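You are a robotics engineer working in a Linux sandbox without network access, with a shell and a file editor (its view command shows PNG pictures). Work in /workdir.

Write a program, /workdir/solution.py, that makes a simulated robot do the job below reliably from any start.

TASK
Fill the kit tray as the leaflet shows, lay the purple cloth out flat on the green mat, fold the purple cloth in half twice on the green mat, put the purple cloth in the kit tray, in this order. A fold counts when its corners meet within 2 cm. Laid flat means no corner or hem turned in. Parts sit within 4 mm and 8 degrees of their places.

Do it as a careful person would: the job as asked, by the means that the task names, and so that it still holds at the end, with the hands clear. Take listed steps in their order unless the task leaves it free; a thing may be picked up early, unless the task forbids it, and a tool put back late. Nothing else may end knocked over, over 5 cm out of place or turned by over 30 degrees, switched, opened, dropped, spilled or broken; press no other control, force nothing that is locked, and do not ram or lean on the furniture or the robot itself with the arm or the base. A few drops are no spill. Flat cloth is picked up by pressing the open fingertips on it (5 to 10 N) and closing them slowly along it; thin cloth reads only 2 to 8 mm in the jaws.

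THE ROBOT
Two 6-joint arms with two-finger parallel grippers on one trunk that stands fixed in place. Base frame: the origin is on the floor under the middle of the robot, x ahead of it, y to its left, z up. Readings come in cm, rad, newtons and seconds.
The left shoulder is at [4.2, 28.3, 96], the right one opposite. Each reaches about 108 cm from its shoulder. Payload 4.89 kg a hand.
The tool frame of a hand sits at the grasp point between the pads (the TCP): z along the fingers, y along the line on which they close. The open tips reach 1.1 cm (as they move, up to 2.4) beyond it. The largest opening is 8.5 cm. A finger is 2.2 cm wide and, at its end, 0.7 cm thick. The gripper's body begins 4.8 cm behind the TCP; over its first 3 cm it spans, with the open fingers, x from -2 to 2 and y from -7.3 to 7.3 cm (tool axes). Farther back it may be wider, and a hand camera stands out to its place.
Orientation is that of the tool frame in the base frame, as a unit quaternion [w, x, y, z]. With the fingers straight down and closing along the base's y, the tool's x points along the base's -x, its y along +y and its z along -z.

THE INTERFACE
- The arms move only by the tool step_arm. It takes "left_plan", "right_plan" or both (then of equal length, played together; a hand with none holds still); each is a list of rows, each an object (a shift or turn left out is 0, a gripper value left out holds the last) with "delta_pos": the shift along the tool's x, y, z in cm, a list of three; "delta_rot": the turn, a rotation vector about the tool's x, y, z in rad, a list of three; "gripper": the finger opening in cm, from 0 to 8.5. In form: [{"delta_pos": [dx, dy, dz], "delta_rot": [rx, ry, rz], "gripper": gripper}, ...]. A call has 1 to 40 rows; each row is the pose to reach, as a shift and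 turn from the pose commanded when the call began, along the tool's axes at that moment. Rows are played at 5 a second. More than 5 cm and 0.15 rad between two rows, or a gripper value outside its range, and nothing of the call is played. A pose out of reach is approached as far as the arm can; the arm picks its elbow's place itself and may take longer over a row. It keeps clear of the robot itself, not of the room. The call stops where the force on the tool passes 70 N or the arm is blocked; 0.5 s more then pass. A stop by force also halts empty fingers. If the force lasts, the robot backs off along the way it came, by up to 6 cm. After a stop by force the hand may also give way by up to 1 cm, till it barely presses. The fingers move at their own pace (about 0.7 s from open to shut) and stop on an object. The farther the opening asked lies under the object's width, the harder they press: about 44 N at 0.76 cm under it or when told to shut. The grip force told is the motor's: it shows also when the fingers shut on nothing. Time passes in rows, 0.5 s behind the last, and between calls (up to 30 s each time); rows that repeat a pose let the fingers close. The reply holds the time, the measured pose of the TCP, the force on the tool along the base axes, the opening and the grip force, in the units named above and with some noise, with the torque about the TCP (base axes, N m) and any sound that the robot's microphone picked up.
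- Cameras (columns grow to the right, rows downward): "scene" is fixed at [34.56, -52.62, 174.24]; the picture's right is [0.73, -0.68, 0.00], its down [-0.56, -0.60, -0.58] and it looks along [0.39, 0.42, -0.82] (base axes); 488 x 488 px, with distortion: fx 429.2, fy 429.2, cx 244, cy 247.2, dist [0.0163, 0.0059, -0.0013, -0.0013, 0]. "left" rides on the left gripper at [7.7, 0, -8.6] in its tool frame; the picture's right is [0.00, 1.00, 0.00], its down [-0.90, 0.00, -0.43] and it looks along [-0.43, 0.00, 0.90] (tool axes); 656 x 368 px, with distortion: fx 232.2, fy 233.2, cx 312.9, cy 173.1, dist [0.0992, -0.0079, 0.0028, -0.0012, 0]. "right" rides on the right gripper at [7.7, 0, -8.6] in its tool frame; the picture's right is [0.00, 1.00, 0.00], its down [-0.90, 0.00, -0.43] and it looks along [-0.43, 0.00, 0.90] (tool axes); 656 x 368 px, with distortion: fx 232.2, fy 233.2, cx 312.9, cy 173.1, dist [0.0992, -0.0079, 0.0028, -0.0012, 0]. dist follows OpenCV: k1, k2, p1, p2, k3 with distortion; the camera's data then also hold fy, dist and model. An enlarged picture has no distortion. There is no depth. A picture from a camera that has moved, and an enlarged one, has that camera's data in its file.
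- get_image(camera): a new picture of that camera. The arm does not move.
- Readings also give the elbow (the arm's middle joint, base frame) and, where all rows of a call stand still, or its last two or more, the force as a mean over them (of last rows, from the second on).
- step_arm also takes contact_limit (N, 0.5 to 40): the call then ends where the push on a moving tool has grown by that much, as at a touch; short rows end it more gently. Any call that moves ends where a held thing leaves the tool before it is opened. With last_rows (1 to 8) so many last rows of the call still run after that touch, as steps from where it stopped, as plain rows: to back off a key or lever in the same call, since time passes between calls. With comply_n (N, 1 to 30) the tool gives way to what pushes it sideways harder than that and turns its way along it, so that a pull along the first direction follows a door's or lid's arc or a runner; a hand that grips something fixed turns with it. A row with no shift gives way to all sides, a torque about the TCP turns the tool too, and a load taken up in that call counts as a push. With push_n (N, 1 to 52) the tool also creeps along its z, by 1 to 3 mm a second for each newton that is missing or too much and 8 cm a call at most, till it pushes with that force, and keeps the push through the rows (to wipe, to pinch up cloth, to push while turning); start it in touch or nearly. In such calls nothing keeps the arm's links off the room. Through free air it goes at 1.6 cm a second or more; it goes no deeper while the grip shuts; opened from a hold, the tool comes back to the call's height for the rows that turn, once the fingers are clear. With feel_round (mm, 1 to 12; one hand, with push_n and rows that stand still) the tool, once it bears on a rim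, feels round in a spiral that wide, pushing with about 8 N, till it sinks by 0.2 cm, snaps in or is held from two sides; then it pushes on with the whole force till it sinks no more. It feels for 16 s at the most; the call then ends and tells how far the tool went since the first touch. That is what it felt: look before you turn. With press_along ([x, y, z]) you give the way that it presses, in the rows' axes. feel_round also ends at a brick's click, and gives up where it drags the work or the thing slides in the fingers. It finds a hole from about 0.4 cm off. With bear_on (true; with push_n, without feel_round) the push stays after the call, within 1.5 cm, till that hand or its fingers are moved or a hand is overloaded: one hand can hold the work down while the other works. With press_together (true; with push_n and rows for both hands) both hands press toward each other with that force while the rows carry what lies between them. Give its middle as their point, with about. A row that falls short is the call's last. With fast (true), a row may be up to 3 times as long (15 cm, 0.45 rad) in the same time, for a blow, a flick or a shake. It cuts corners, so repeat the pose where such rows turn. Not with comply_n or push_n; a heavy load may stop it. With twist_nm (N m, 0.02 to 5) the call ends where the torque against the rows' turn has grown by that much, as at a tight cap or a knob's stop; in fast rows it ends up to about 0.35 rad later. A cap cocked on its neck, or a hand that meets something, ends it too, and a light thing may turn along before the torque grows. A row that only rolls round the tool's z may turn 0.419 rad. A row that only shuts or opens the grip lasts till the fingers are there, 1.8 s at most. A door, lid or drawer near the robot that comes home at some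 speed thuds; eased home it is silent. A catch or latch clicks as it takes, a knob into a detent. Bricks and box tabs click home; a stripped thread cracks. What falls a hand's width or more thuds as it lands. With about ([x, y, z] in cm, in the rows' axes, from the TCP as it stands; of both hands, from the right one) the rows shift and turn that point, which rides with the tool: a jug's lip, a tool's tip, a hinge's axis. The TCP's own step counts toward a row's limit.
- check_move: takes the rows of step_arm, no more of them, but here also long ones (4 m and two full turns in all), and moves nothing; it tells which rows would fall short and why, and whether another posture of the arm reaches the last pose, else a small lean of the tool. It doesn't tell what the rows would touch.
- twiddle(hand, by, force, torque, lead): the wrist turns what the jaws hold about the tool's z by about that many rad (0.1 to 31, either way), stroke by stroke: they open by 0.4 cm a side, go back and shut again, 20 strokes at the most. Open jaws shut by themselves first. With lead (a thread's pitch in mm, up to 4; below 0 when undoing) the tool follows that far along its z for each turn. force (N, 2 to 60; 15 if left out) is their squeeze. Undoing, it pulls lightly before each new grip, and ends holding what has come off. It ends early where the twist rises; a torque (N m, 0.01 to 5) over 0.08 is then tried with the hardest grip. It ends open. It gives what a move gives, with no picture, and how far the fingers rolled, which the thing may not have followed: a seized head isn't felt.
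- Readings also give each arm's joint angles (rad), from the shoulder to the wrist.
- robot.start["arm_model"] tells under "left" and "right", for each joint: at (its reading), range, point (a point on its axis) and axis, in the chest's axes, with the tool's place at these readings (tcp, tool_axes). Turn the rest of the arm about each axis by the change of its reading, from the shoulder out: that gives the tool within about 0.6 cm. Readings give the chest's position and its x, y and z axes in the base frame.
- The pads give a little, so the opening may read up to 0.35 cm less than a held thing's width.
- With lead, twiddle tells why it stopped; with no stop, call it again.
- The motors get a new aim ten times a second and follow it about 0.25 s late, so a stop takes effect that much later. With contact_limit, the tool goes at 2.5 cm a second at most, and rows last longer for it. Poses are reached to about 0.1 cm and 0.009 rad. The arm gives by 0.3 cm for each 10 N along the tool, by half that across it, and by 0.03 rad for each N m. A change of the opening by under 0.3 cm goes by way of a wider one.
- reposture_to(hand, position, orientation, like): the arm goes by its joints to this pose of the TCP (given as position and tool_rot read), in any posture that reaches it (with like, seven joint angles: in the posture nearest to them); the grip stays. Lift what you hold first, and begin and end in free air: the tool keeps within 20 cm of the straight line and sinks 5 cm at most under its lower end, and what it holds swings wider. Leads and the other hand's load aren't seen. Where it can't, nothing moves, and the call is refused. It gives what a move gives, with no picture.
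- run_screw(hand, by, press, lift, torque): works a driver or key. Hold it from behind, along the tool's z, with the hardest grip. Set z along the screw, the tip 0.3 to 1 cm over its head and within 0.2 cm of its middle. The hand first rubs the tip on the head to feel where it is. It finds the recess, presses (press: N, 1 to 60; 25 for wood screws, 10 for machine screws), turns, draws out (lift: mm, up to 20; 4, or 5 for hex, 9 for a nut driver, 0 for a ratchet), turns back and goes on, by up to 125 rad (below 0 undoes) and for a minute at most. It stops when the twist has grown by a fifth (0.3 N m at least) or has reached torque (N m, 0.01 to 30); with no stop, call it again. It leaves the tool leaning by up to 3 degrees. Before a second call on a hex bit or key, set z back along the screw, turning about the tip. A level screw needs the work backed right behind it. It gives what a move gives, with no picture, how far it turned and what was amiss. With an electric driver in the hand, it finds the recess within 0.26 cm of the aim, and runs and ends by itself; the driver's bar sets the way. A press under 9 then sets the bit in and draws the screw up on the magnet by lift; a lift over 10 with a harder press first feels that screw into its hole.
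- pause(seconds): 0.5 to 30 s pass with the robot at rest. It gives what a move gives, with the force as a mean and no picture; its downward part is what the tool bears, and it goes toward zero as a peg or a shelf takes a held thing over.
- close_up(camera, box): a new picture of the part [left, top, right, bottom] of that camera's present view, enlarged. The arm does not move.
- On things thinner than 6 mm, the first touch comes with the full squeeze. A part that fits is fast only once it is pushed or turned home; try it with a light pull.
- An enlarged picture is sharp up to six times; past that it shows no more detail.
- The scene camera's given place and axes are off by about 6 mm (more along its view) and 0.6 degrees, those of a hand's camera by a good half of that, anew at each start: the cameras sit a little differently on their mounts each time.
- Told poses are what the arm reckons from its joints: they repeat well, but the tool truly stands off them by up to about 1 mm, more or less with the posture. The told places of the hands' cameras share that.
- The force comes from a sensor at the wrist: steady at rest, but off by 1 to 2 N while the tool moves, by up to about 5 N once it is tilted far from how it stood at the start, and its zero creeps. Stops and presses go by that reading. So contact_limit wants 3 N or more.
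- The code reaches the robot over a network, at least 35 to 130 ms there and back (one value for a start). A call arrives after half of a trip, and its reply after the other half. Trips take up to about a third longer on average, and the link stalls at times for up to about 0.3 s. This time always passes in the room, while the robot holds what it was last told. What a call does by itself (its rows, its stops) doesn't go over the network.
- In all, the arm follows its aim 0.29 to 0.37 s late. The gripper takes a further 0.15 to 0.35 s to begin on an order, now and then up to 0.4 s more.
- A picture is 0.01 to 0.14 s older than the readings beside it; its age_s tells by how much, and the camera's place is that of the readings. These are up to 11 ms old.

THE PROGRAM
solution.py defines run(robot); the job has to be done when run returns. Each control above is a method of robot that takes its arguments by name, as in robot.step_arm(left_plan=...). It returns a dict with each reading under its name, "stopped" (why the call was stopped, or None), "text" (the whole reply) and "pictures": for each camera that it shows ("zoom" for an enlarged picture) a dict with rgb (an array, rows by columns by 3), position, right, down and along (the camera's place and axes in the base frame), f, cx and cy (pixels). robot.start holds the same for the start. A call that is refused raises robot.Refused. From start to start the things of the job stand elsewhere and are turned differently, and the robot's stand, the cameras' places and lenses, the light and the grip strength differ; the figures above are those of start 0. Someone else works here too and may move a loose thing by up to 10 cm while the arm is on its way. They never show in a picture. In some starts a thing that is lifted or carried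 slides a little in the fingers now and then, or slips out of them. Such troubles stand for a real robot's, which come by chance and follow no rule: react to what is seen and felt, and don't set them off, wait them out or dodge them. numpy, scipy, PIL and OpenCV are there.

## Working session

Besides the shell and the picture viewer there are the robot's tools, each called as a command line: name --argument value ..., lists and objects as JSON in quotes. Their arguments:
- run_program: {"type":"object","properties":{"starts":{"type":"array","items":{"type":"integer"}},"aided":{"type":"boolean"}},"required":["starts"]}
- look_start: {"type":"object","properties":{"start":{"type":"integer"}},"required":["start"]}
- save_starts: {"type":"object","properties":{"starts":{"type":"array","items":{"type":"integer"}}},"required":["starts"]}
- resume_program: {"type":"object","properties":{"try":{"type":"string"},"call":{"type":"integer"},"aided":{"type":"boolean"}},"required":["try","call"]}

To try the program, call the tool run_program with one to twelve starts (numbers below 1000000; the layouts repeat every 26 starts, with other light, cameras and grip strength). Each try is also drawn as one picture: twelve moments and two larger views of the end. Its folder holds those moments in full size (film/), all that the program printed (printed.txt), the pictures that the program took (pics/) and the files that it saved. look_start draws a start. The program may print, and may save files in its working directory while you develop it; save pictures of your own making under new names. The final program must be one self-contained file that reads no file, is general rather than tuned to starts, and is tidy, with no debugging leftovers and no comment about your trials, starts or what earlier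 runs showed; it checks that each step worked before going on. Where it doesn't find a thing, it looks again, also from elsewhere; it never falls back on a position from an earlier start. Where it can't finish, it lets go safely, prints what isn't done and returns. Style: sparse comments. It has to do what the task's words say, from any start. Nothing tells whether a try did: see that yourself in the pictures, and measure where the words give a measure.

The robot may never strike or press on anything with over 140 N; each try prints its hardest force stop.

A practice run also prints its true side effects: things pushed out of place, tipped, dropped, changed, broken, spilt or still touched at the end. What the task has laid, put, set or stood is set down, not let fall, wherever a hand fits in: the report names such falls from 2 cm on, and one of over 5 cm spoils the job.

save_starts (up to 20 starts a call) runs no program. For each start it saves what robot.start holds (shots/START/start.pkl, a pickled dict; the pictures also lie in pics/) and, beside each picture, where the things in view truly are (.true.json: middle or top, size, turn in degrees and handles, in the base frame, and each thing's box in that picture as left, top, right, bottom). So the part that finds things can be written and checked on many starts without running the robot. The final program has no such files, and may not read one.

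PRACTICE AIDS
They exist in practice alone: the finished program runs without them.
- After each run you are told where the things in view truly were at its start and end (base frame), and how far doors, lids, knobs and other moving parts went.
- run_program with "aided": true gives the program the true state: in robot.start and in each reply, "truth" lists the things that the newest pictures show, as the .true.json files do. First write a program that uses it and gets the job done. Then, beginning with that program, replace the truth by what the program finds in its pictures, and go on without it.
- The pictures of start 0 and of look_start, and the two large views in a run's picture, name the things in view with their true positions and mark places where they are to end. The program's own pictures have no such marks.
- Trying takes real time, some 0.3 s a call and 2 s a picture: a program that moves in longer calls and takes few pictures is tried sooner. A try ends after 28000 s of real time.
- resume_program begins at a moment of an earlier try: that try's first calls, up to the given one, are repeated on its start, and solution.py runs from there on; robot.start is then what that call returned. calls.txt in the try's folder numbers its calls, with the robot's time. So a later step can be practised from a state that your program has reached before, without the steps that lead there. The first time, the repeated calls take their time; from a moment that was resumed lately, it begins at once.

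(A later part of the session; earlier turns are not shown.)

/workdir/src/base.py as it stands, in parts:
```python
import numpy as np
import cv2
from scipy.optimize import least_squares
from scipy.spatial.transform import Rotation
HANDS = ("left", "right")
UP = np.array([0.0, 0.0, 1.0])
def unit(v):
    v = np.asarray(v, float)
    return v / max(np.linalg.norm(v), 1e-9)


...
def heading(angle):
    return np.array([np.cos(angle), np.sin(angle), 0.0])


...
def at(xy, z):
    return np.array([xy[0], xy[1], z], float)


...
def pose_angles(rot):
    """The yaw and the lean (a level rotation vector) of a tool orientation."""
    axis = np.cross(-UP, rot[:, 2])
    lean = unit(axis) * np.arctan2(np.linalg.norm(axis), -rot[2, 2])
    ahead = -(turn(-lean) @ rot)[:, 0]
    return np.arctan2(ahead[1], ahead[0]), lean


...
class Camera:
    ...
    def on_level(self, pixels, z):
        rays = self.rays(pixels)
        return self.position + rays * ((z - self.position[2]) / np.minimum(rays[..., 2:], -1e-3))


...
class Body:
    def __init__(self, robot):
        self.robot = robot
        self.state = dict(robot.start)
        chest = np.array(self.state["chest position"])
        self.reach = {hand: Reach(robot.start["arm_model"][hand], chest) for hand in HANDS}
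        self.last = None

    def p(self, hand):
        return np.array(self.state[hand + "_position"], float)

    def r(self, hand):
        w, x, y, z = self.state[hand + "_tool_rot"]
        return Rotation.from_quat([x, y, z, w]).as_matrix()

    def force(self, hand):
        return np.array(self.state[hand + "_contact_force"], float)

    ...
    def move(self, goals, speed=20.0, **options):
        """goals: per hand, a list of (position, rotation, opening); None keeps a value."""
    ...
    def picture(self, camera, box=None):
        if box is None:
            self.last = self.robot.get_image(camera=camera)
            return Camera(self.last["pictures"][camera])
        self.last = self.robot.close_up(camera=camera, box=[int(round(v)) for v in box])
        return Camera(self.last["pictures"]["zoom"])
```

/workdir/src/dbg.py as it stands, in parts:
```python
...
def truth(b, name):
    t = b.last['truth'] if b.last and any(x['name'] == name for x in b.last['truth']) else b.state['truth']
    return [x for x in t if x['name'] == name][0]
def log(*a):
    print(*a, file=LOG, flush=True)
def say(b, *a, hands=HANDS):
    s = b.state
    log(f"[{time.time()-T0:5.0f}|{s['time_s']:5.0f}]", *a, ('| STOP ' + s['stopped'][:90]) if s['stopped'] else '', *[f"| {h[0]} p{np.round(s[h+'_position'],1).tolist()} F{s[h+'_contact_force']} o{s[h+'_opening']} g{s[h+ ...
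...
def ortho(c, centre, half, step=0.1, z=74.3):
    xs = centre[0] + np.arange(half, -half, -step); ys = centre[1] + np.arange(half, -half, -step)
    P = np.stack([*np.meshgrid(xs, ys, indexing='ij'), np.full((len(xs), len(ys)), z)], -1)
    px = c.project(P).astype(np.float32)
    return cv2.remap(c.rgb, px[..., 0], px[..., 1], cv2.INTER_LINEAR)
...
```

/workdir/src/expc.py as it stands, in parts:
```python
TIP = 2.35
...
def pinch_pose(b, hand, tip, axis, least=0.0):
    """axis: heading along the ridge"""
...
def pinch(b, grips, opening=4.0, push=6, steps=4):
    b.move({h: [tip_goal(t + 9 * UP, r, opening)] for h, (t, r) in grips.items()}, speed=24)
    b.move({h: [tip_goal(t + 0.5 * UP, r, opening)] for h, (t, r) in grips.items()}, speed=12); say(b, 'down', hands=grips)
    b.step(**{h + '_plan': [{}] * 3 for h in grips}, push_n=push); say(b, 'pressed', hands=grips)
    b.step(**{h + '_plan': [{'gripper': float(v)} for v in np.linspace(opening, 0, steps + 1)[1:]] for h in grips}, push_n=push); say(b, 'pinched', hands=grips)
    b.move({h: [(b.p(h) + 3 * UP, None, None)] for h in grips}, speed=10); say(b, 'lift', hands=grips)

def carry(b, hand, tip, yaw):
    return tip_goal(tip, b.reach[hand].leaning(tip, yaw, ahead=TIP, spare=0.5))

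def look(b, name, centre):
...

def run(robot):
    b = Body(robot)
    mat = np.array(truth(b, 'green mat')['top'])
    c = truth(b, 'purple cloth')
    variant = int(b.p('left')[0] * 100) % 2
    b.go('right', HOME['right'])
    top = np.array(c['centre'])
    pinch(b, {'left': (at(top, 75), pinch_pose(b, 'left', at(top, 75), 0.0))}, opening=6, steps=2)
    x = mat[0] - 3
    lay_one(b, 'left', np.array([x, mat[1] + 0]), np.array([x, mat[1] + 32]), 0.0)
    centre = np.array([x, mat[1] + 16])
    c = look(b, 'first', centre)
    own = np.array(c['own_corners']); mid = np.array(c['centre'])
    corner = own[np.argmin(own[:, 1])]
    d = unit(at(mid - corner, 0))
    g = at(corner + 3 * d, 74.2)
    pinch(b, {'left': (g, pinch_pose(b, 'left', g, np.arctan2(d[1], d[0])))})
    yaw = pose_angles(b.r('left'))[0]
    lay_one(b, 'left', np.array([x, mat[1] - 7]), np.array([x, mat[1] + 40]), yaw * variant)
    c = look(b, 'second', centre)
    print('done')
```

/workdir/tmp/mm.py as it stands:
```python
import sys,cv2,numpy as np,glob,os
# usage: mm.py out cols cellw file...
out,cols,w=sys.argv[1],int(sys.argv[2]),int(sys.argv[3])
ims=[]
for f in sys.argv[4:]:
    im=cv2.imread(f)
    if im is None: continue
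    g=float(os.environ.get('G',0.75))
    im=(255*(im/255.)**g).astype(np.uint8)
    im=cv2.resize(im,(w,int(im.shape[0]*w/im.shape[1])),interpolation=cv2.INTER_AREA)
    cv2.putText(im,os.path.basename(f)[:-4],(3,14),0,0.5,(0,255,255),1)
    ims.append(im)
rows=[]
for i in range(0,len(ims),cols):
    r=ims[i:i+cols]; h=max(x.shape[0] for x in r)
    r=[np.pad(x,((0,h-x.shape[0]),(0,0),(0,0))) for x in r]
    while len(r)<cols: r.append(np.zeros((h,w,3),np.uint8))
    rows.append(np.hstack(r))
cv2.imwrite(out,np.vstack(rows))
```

View /workdir/tmp/a.png

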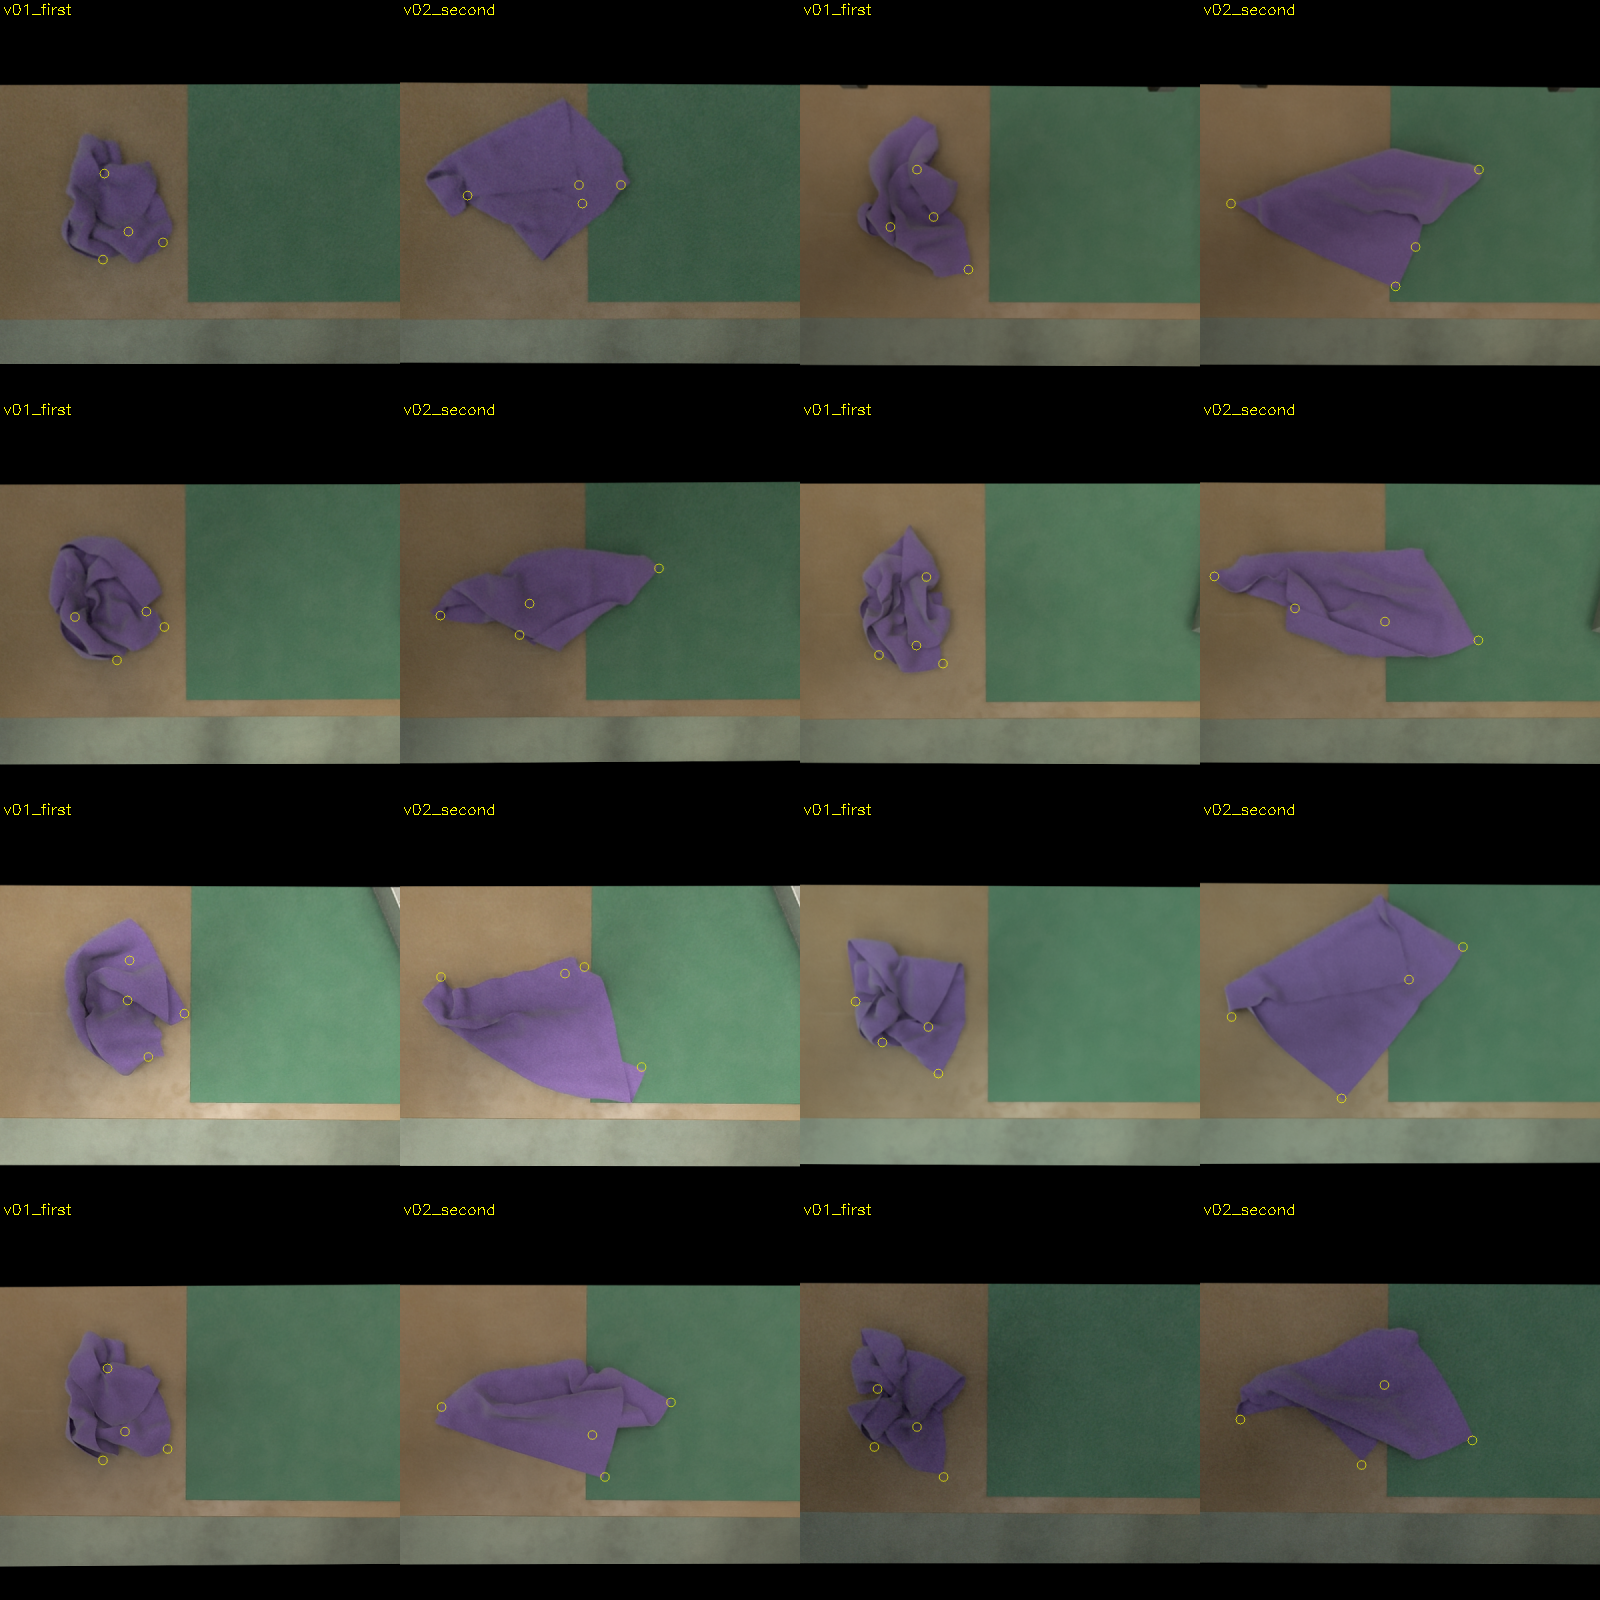

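```bash
cd /workdir/src && python3 - <<'E'
import pickle
d=pickle.load(open('../shots/0/start.pkl','rb'))
open('dbg.py','a').write('''
ARM_MODEL = %r
def prepare(robot):
    if 'arm_model' not in robot.start:
        log('no arm model', list(robot.start))
        robot.start['arm_model'] = ARM_MODEL
    if 'left_position' not in robot.start:
        robot.start.update(robot.pause(seconds=0.5))
''' % d['arm_model'])
s=open('expc.py').read()
open('expc_lib.py','w').write(s[:s.index('def run(')])
E
cat > exp2.py <<'E'

def corner_grip(b, hand, corner, inward, inset=2.5, axis=None):
    g = at(corner + inset * unit(inward), 74.2)
    return g, pinch_pose(b, hand, g, np.arctan2(inward[1], inward[0]) if axis is None else axis)

def tip_of(b, h):
    return b.p(h) + b.r(h)[:, 2] * TIP

def pair(b, x, yc, half, z, yaws):
    return {h: carry(b, h, np.array([x, yc + s * half, z]), yaws[h]) for h, s in zip(HANDS, (1, -1))}

def legs(ps):
    return {h: [p[h] for p in ps] for h in HANDS}

def run(robot):
    prepare(robot)
    b = Body(robot)
    b.picture('scene')
    mat = np.array(truth(b, 'green mat')['top'])
    c = truth(b, 'purple cloth')
    own = np.array(c['own_corners']); mid = np.array(c['centre'])
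    grips = {'left': corner_grip(b, 'left', own[2], at(mid - own[2], 0)), 'right': corner_grip(b, 'right', own[3], at(mid - own[3], 0))}
    pinch(b, grips)
    log([pose_angles(b.r(h)) for h in HANDS])
    yaws = {'left': 0.6, 'right': -0.6}
    b.move({h: [carry(b, h, at(tip_of(b, h), 92), pose_angles(b.r(h))[0])] for h in HANDS})
    b.move(legs([pair(b, 72, mat[1], 11, 108, yaws)])); say(b, 'up', truth(b, 'purple cloth')['own_corners'])
    b.picture('scene')
    for half in (12, 12.5, 13, 13.4):
        b.move(legs([pair(b, 72, mat[1], half, 108, yaws)]), speed=5); say(b, 'stretch', half, truth(b, 'purple cloth')['own_corners'])
        if b.force('right')[1] - b.force('left')[1] > 4: break
    b.picture('scene')
    half -= 0.3
    yaws = {'left': 0.0, 'right': 0.0}
    b.move(legs([pair(b, 56, mat[1], half, 106, yaws), pair(b, 56, mat[1], half, 84, yaws)]), speed=15); say(b, 'edge')
    b.picture('scene')
    b.move(legs([pair(b, 70, mat[1], half, 79, yaws), pair(b, 85, mat[1], half, 77, yaws), pair(b, mat[0] + 11.5, mat[1], half, 74.5, yaws)]), speed=12); say(b, 'laid')
    b.picture('scene'); b.picture('left'); b.picture('right')
    b.move({h: [(None, None, 4.0)] * 4 for h in HANDS}); say(b, 'open')
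    b.picture('left'); b.picture('right')
    b.move({h: [(b.p(h) + 6 * UP, None, None)] for h in HANDS})
    b.picture('left'); b.picture('right')
    look(b, 'flat', mat)
    print('done')
E
cat base.py dbg.py expc_lib.py exp2.py > ../solution.py; tail -2 ../runs/007_start10/calls.txt
```

```text
22 53.7 s step_arm
23 53.8 s close_up
```

resume_program --try "007_start10" --call 23 --aided true

```text
start 10: the program ran to its end; ended at 94 s after 25 calls; force stops 0; side effects: none; picture: runs/008_start10/film.png
truly, at the start (base frame, cm): kit tray middle [80.8, -15.5, 75.8], turned -90.0 degrees; foam block middle [94.9, -37.6, 76.1], turned -14.0 degrees; blue spray bottle middle [65.8, -41.1, 78.8], turned 95.0 degrees; green refill bottle middle [84.2, -49.4, 78.1], turned 51.0 degrees; yellow swab tube middle [75.4, -43.2, 77.6], turned 45.0 degrees; red lens brush middle [97.1, -49.8, 77.9], turned -92.0 degrees; purple cloth middle [82.0, 40.8, 75.8], its own corners [[75.2, 48.7, 74.1], [77.3, 40.8, 74.2], [76.8, 35.0, 75.6], [93.9, 48.7, 74.1]], 31% lying open; green mat top [81.5, 11.5, 74.2], turned -90.0 degrees; kit tray top [77.8, -15.5, 74.4], turned -90.0 degrees
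truly, at the end (base frame, cm): kit tray middle [80.9, -15.8, 75.8], turned -91.0 degrees; foam block middle [94.9, -37.6, 76.1], turned -14.0 degrees; blue spray bottle middle [65.8, -41.1, 78.8], turned 95.0 degrees; green refill bottle middle [84.2, -49.4, 78.1], turned 51.0 degrees; yellow swab tube middle [75.4, -43.2, 77.6], turned 45.0 degrees; red lens brush middle [97.1, -49.8, 77.9], turned -92.0 degrees; purple cloth middle [82.6, 8.7, 74.5], its own corners [[70.3, -4.8, 78.1], [66.1, 21.1, 74.4], [93.1, 24.3, 76.8], [99.1, -3.4, 75.5]], 91% lying open; green mat top [81.5, 11.5, 74.2], turned -90.0 degrees; kit tray top [77.9, -15.8, 74.4], turned -91.0 degrees
done
```

```bash
cd /workdir/runs; d=$(ls -d * | tail -1); echo $d; cat $d/log.txt | cut -c1-260; python3 ../tmp/mm.py ../tmp/a.png 4 400 $(ls $d/pics/*scene.png | tail -4) $(ls $d/pics/*{left,right}.png | sort | tail -6) $d/v*png
```

```text
008_start10
[  211|   59] down  | l p[68.0, 29.1, 77.0] F[-0.4, -1.0, -0.3] o4.04 g0.0 | r p[82.5, 17.2, 77.1] F[0.3, 0.7, 0.5] o4.04 g0.2
[  215|   60] pressed  | l p[68.0, 29.0, 76.6] F[-2.2, -0.9, 6.4] o4.08 g0.7 | r p[82.4, 17.4, 76.7] F[-0.3, -0.4, 4.9] o4.08 g1.1
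[  237|   68] pinched  | l p[68.0, 29.1, 76.8] F[-0.3, -1.1, 5.9] o0.24 g17.4 | r p[82.4, 17.4, 76.9] F[-0.5, 0.1, 6.5] o0.29 g10.0
[  241|   69] lift  | l p[68.0, 29.1, 79.5] F[0.0, 0.0, -0.6] o0.24 g17.0 | r p[82.4, 17.4, 79.4] F[0.3, 0.4, -0.2] o0.29 g10.6
[(np.float64(0.36614877743418417), array([ 0.00233137, -0.00160294,  0.        ])), (np.float64(1.5059308319904694), array([ 0.38795701, -0.0225533 ,  0.        ]))]
[  258|   76] up [[71.7, -3.1, 83.2], [73.9, 24.9, 81.9], [69.9, 20.2, 107.9], [69.4, 1.9, 109.2]]  | l p[72.0, 21.9, 110.3] F[-0.1, -18.6, -0.3] o0.24 g33.8 | r p[71.7, 1.2, 110.4] F[0.3, 17.6, 0.5] o0.32 g10.9
[  265|   77] stretch 12 [[71.7, -3.7, 83.1], [74.1, 24.2, 81.8], [70.0, 21.8, 108.0], [69.9, 1.3, 109.6]]  | l p[71.9, 22.7, 110.4] F[-0.6, -39.4, 0.0] o0.72 g33.6 | r p[71.8, 0.2, 110.5] F[0.6, 38.9, 0.4] o0.36 g34.0
[  277|   81] edge  | l p[56.2, 24.1, 86.4] F[0.5, -39.0, 0.7] o0.79 g33.5 | r p[56.1, -1.0, 86.5] F[-0.3, 38.1, 0.5] o0.29 g33.7
[  292|   85] laid  | l p[93.0, 23.7, 77.3] F[0.0, -31.5, 7.3] o0.65 g33.6 | r p[92.4, -1.2, 77.2] F[-1.8, 31.8, 3.5] o0.29 g33.5
[  304|   88] open  | l p[93.0, 23.0, 77.4] F[-0.4, -1.1, -0.3] o3.96 g0.0 | r p[92.3, -0.4, 77.4] F[0.2, 0.4, 0.6] o4.04 g0.1
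[  314|   94] flat [[70.3, -4.8, 78.1], [66.1, 21.1, 74.4], [93.1, 24.3, 76.8], [99.1, -3.4, 75.5]] 0.91 78.1 
```

View /workdir/tmp/a.png

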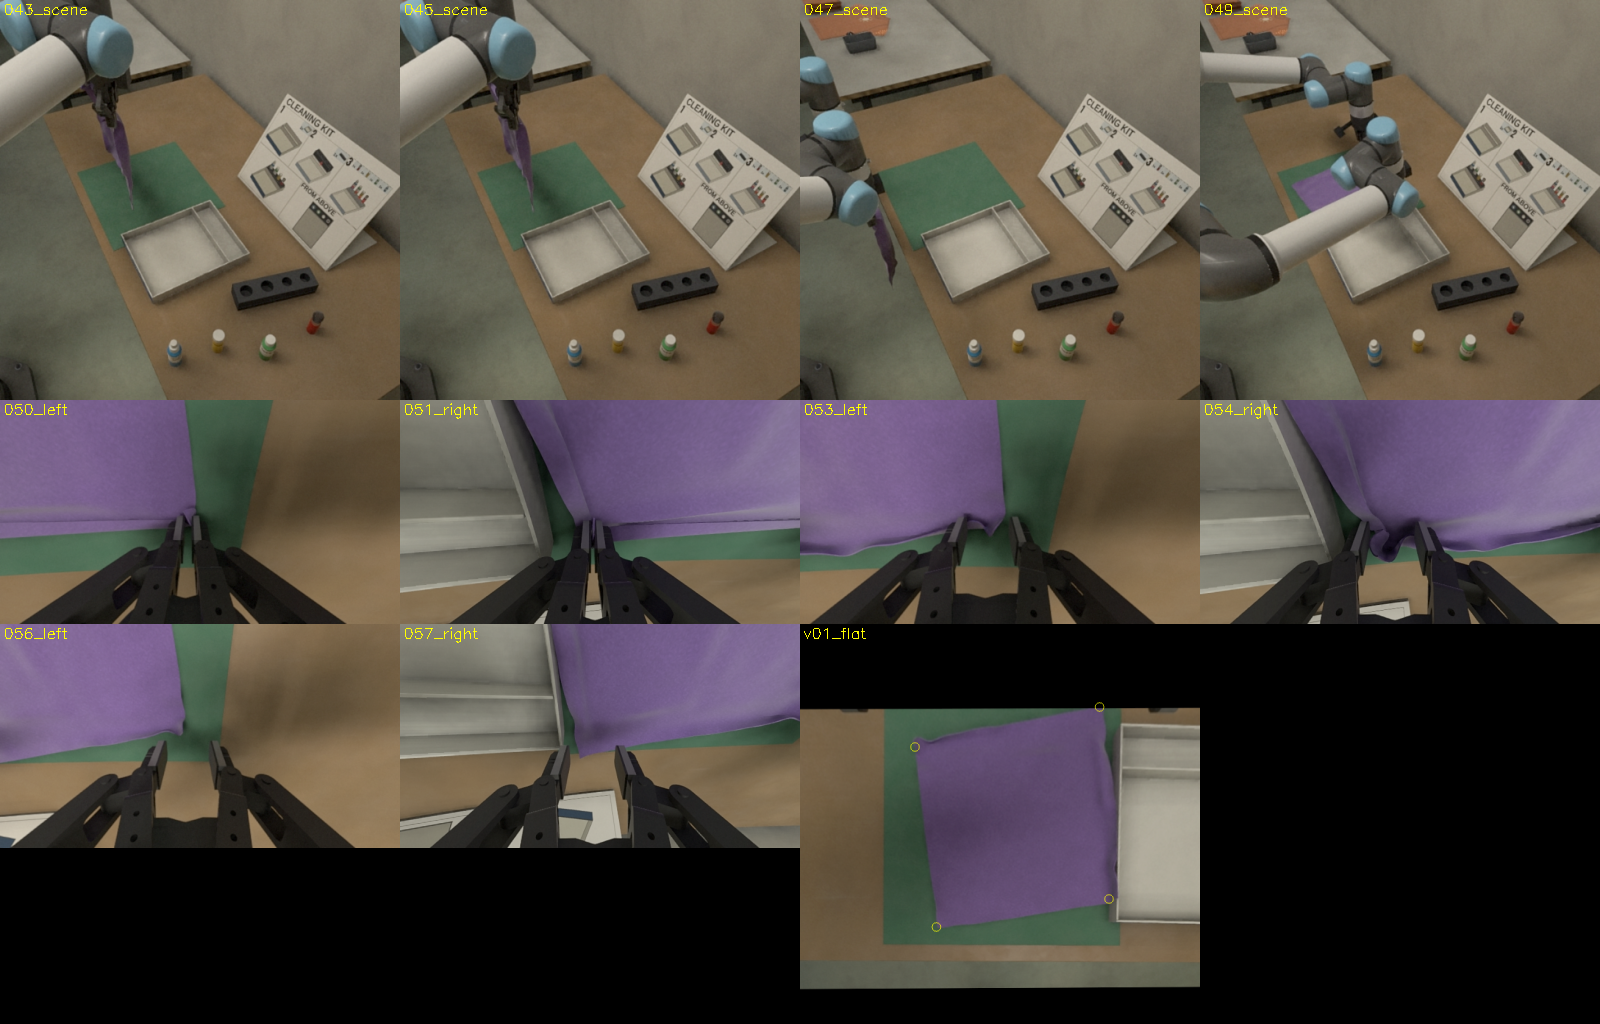

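```bash
cd /workdir
cat runs/008_start10/calls.txt | tail -4
```

```text
45 89.9 s get_image
46 90.0 s get_image
47 94.0 s step_arm
48 94.1 s close_up
```

```bash
cd /workdir/src && cat > cloth_see.py <<'E'


def smooth(rgb, sigma=1.0):
    return cv2.GaussianBlur(rgb.astype(np.float32), (0, 0), sigma)


def purple(rgb):
    r, g, b = np.moveaxis(smooth(rgb) + 6, -1, 0)
    return np.minimum(np.log(b / g) + 0.08, np.log(r / g) + 0.12)


class Outline:
    """The cloth's outline on the table, counter-clockwise, with its salient points."""

    def __init__(self, points):
        if cv2.contourArea(points.astype(np.float32), oriented=True) < 0:
            points = points[::-1]
        run = np.concatenate([[0], np.cumsum(np.linalg.norm(np.diff(points, axis=0, append=points[:1]), axis=1))])
        even = np.arange(0, run[-1], 0.1)
        self.points = np.column_stack([np.interp(even, run[:-1], points[:, k], period=run[-1]) for k in (0, 1)])
        contour = self.points.astype(np.float32)
        moments = cv2.moments(contour)
        self.area = moments["m00"]
        self.centre = np.array([moments["m10"], moments["m01"]]) / self.area
        self.tips = self.find_tips()

    def find_tips(self):
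        def sides(span):
            back, ahead = np.roll(self.points, span, 0) - self.points, np.roll(self.points, -span, 0) - self.points
            return np.arctan2(ahead[:, 1], ahead[:, 0]), np.arctan2(back[:, 1], back[:, 0])

        def opening(span):
            ahead, back = sides(span)
            return (back - ahead) % (2 * np.pi)

        wide, close = opening(40), opening(12)
        sharp = 0.6 * wide + 0.4 * close
        tips = []
        for i in np.flatnonzero((sharp == minimum_filter1d(sharp, 71, mode="wrap")) & (sharp < 2.65)):
            tips.append(SimpleNamespace(index=i, point=self.points[i], angle=wide[i], close=close[i], inward=heading(sides(40)[0][i] + wide[i] / 2)[:2]))
        return tips

    def between(self, first, second):
        """How far the outline from one tip to the next lies outside their chord, point by point."""
        part = np.roll(self.points, -first.index, 0)[:(second.index - first.index) % len(self.points)]
        along = unit(second.point - first.point)
        return (part - first.point) @ np.array([along[1], -along[0]])

    def inside(self, point):
        return cv2.pointPolygonTest(self.points.astype(np.float32), (float(point[0]), float(point[1])), True)

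    def quad(self):
        """Corners of the four straight sides that fit best, and the outline's largest step off them."""
        corners = cv2.boxPoints(cv2.minAreaRect(self.points.astype(np.float32))).astype(float)
        if cv2.contourArea(corners.astype(np.float32), oriented=True) < 0:
            corners = corners[::-1]
        for _ in range(3):
            along = np.array([unit(v) for v in np.roll(corners, -1, 0) - corners])
            off = np.abs(np.einsum("nkj,kj->nk", self.points[:, None] - corners, along[:, ::-1] * [1, -1]))
            lines = []
            for k in range(4):
                near = self.points[off.argmin(1) == k]
                if len(near) < 20:
                    return corners, np.inf
                lines.append(cv2.fitLine(near.astype(np.float32), cv2.DIST_HUBER, 0.2, 0.01, 0.01).ravel().astype(float))
            for k in range(4):
                a, b = lines[k - 1], lines[k]
                steps = np.linalg.lstsq(np.column_stack([a[:2], -b[:2]]), b[2:] - a[2:], rcond=None)[0]
                corners[k] = a[2:] + steps[0] * a[:2]
        return corners, off.min(1).max()


def cloth_outline(camera, level):
    mask = cv2.morphologyEx((purple(camera.rgb) > 0).astype(np.uint8), cv2.MORPH_OPEN, np.ones((3, 3), np.uint8))
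    mask = cv2.morphologyEx(mask, cv2.MORPH_CLOSE, np.ones((3, 3), np.uint8))
    contours = cv2.findContours(mask, cv2.RETR_EXTERNAL, cv2.CHAIN_APPROX_NONE)[0]
    if not contours:
        return None
    pixels = max(contours, key=cv2.contourArea)[:, 0].astype(float)
    if len(pixels) < 60:
        return None
    outline = Outline(camera.on_level(gaussian_filter1d(pixels, 1.2, axis=0, mode="wrap"), level)[:, :2])
    outline.whole = bool(np.all(pixels > 1) and np.all(pixels < np.array(mask.shape[::-1]) - 2))
    return outline if outline.area > 30 else None
E
sed -i 's/^from scipy.optimize import least_squares/from scipy.ndimage import gaussian_filter1d, minimum_filter1d\nfrom scipy.optimize import least_squares/; s/^import numpy as np$/from types import SimpleNamespace\n\nimport numpy as np/' base.py
cat >> dbg.py <<'E'
def draw_outline(c, o, centre, marks=(), own=(), half=30):
    im = ortho(c, centre, half)
    f = lambda p: (int((centre[1] + half - p[1]) * 10), int((centre[0] + half - p[0]) * 10))
    if o is not None:
        for p in o.points[::6]: cv2.circle(im, f(p), 0, (255, 255, 255), -1)
        for t in o.tips:
            cv2.line(im, f(t.point), f(t.point + 2 * t.inward), (255, 0, 0), 2)
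            cv2.putText(im, '%d/%d' % (np.degrees(t.angle), np.degrees(t.close)), f(t.point - 1.5 * t.inward), 0, 0.5, (255, 255, 255), 1)
        cv2.putText(im, 'area %d' % o.area, (5, 590), 0, 0.8, (255, 255, 255), 2)
    for p in own: cv2.circle(im, f(p), 7, (255, 255, 0), 1)
    for p in marks: cv2.circle(im, f(p), 5, (0, 255, 255), -1)
    return im
E
cat > ../tmp/load.py <<'E'
import json,cv2,numpy as np,glob,os
def load_src(*names):
    g={}
    os.chdir('/workdir/tmp')
    exec(compile(''.join(open('/workdir/src/'+n+'.py').read() for n in names),'<src>','exec'),g)
    os.chdir('/workdir')
    return g
def pic(path):
    d=json.load(open(path[:-4]+'.json')); d['rgb']=cv2.imread(path)[:,:,::-1].copy(); return d
def grid(ims,cols,w,out='/workdir/tmp/a.png',g=0.8):
    ims=[cv2.resize(i,(w,int(i.shape[0]*w/i.shape[1])),interpolation=cv2.INTER_AREA) for i in ims]
    h=max(i.shape[0] for i in ims)
    ims=[np.pad(i,((0,h-i.shape[0]),(0,0),(0,0))) for i in ims]
    while len(ims)%cols: ims.append(np.zeros_like(ims[0]))
    a=np.vstack([np.hstack(ims[i:i+cols]) for i in range(0,len(ims),cols)])
    cv2.imwrite(out,(255*(a[:,:,::-1]/255.)**g).astype(np.uint8))
E
cd /workdir; python3 - <<'E'
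import sys; sys.path.insert(0,'/workdir/tmp')
from load import *
globals().update(load_src('base','cloth_see','dbg'))
ims=[]
for f in sorted(glob.glob('runs/007*/pics/*zoom.png'))[:15]+sorted(glob.glob('runs/008*/pics/*zoom.png'))[-1:]:
    c=Camera(pic(f)); o=cloth_outline(c,74.3)
    ims.append(draw_outline(c,o,o.centre,half=22))
    print(round(o.area),o.whole,round(o.quad()[1],2),end=' | ')
q=o.quad()[0]; print(q, np.linalg.norm(q-np.roll(q,1,0),axis=1))
grid(ims,4,380)
E
```

```text
227 True 1.87 | 417 True 2.1 | 245 True 2.06 | 403 True 1.35 | 245 True 2.03 | 304 True 2.54 | 204 True 2.2 | 434 True 2.15 | 281 True 2.75 | 420 True inf | 252 True 1.03 | 554 True 1.22 | 221 True 1.51 | 375 True 2.38 | 242 True 3.17 | 834 False 1.85 | [[65.75592648 20.91742884]
 [69.86334488 -6.32258878]
 [99.54729764 -5.88233523]
 [94.03323985 24.50445705]] [28.50391592 27.54794813 29.68721736 30.88303707]
```

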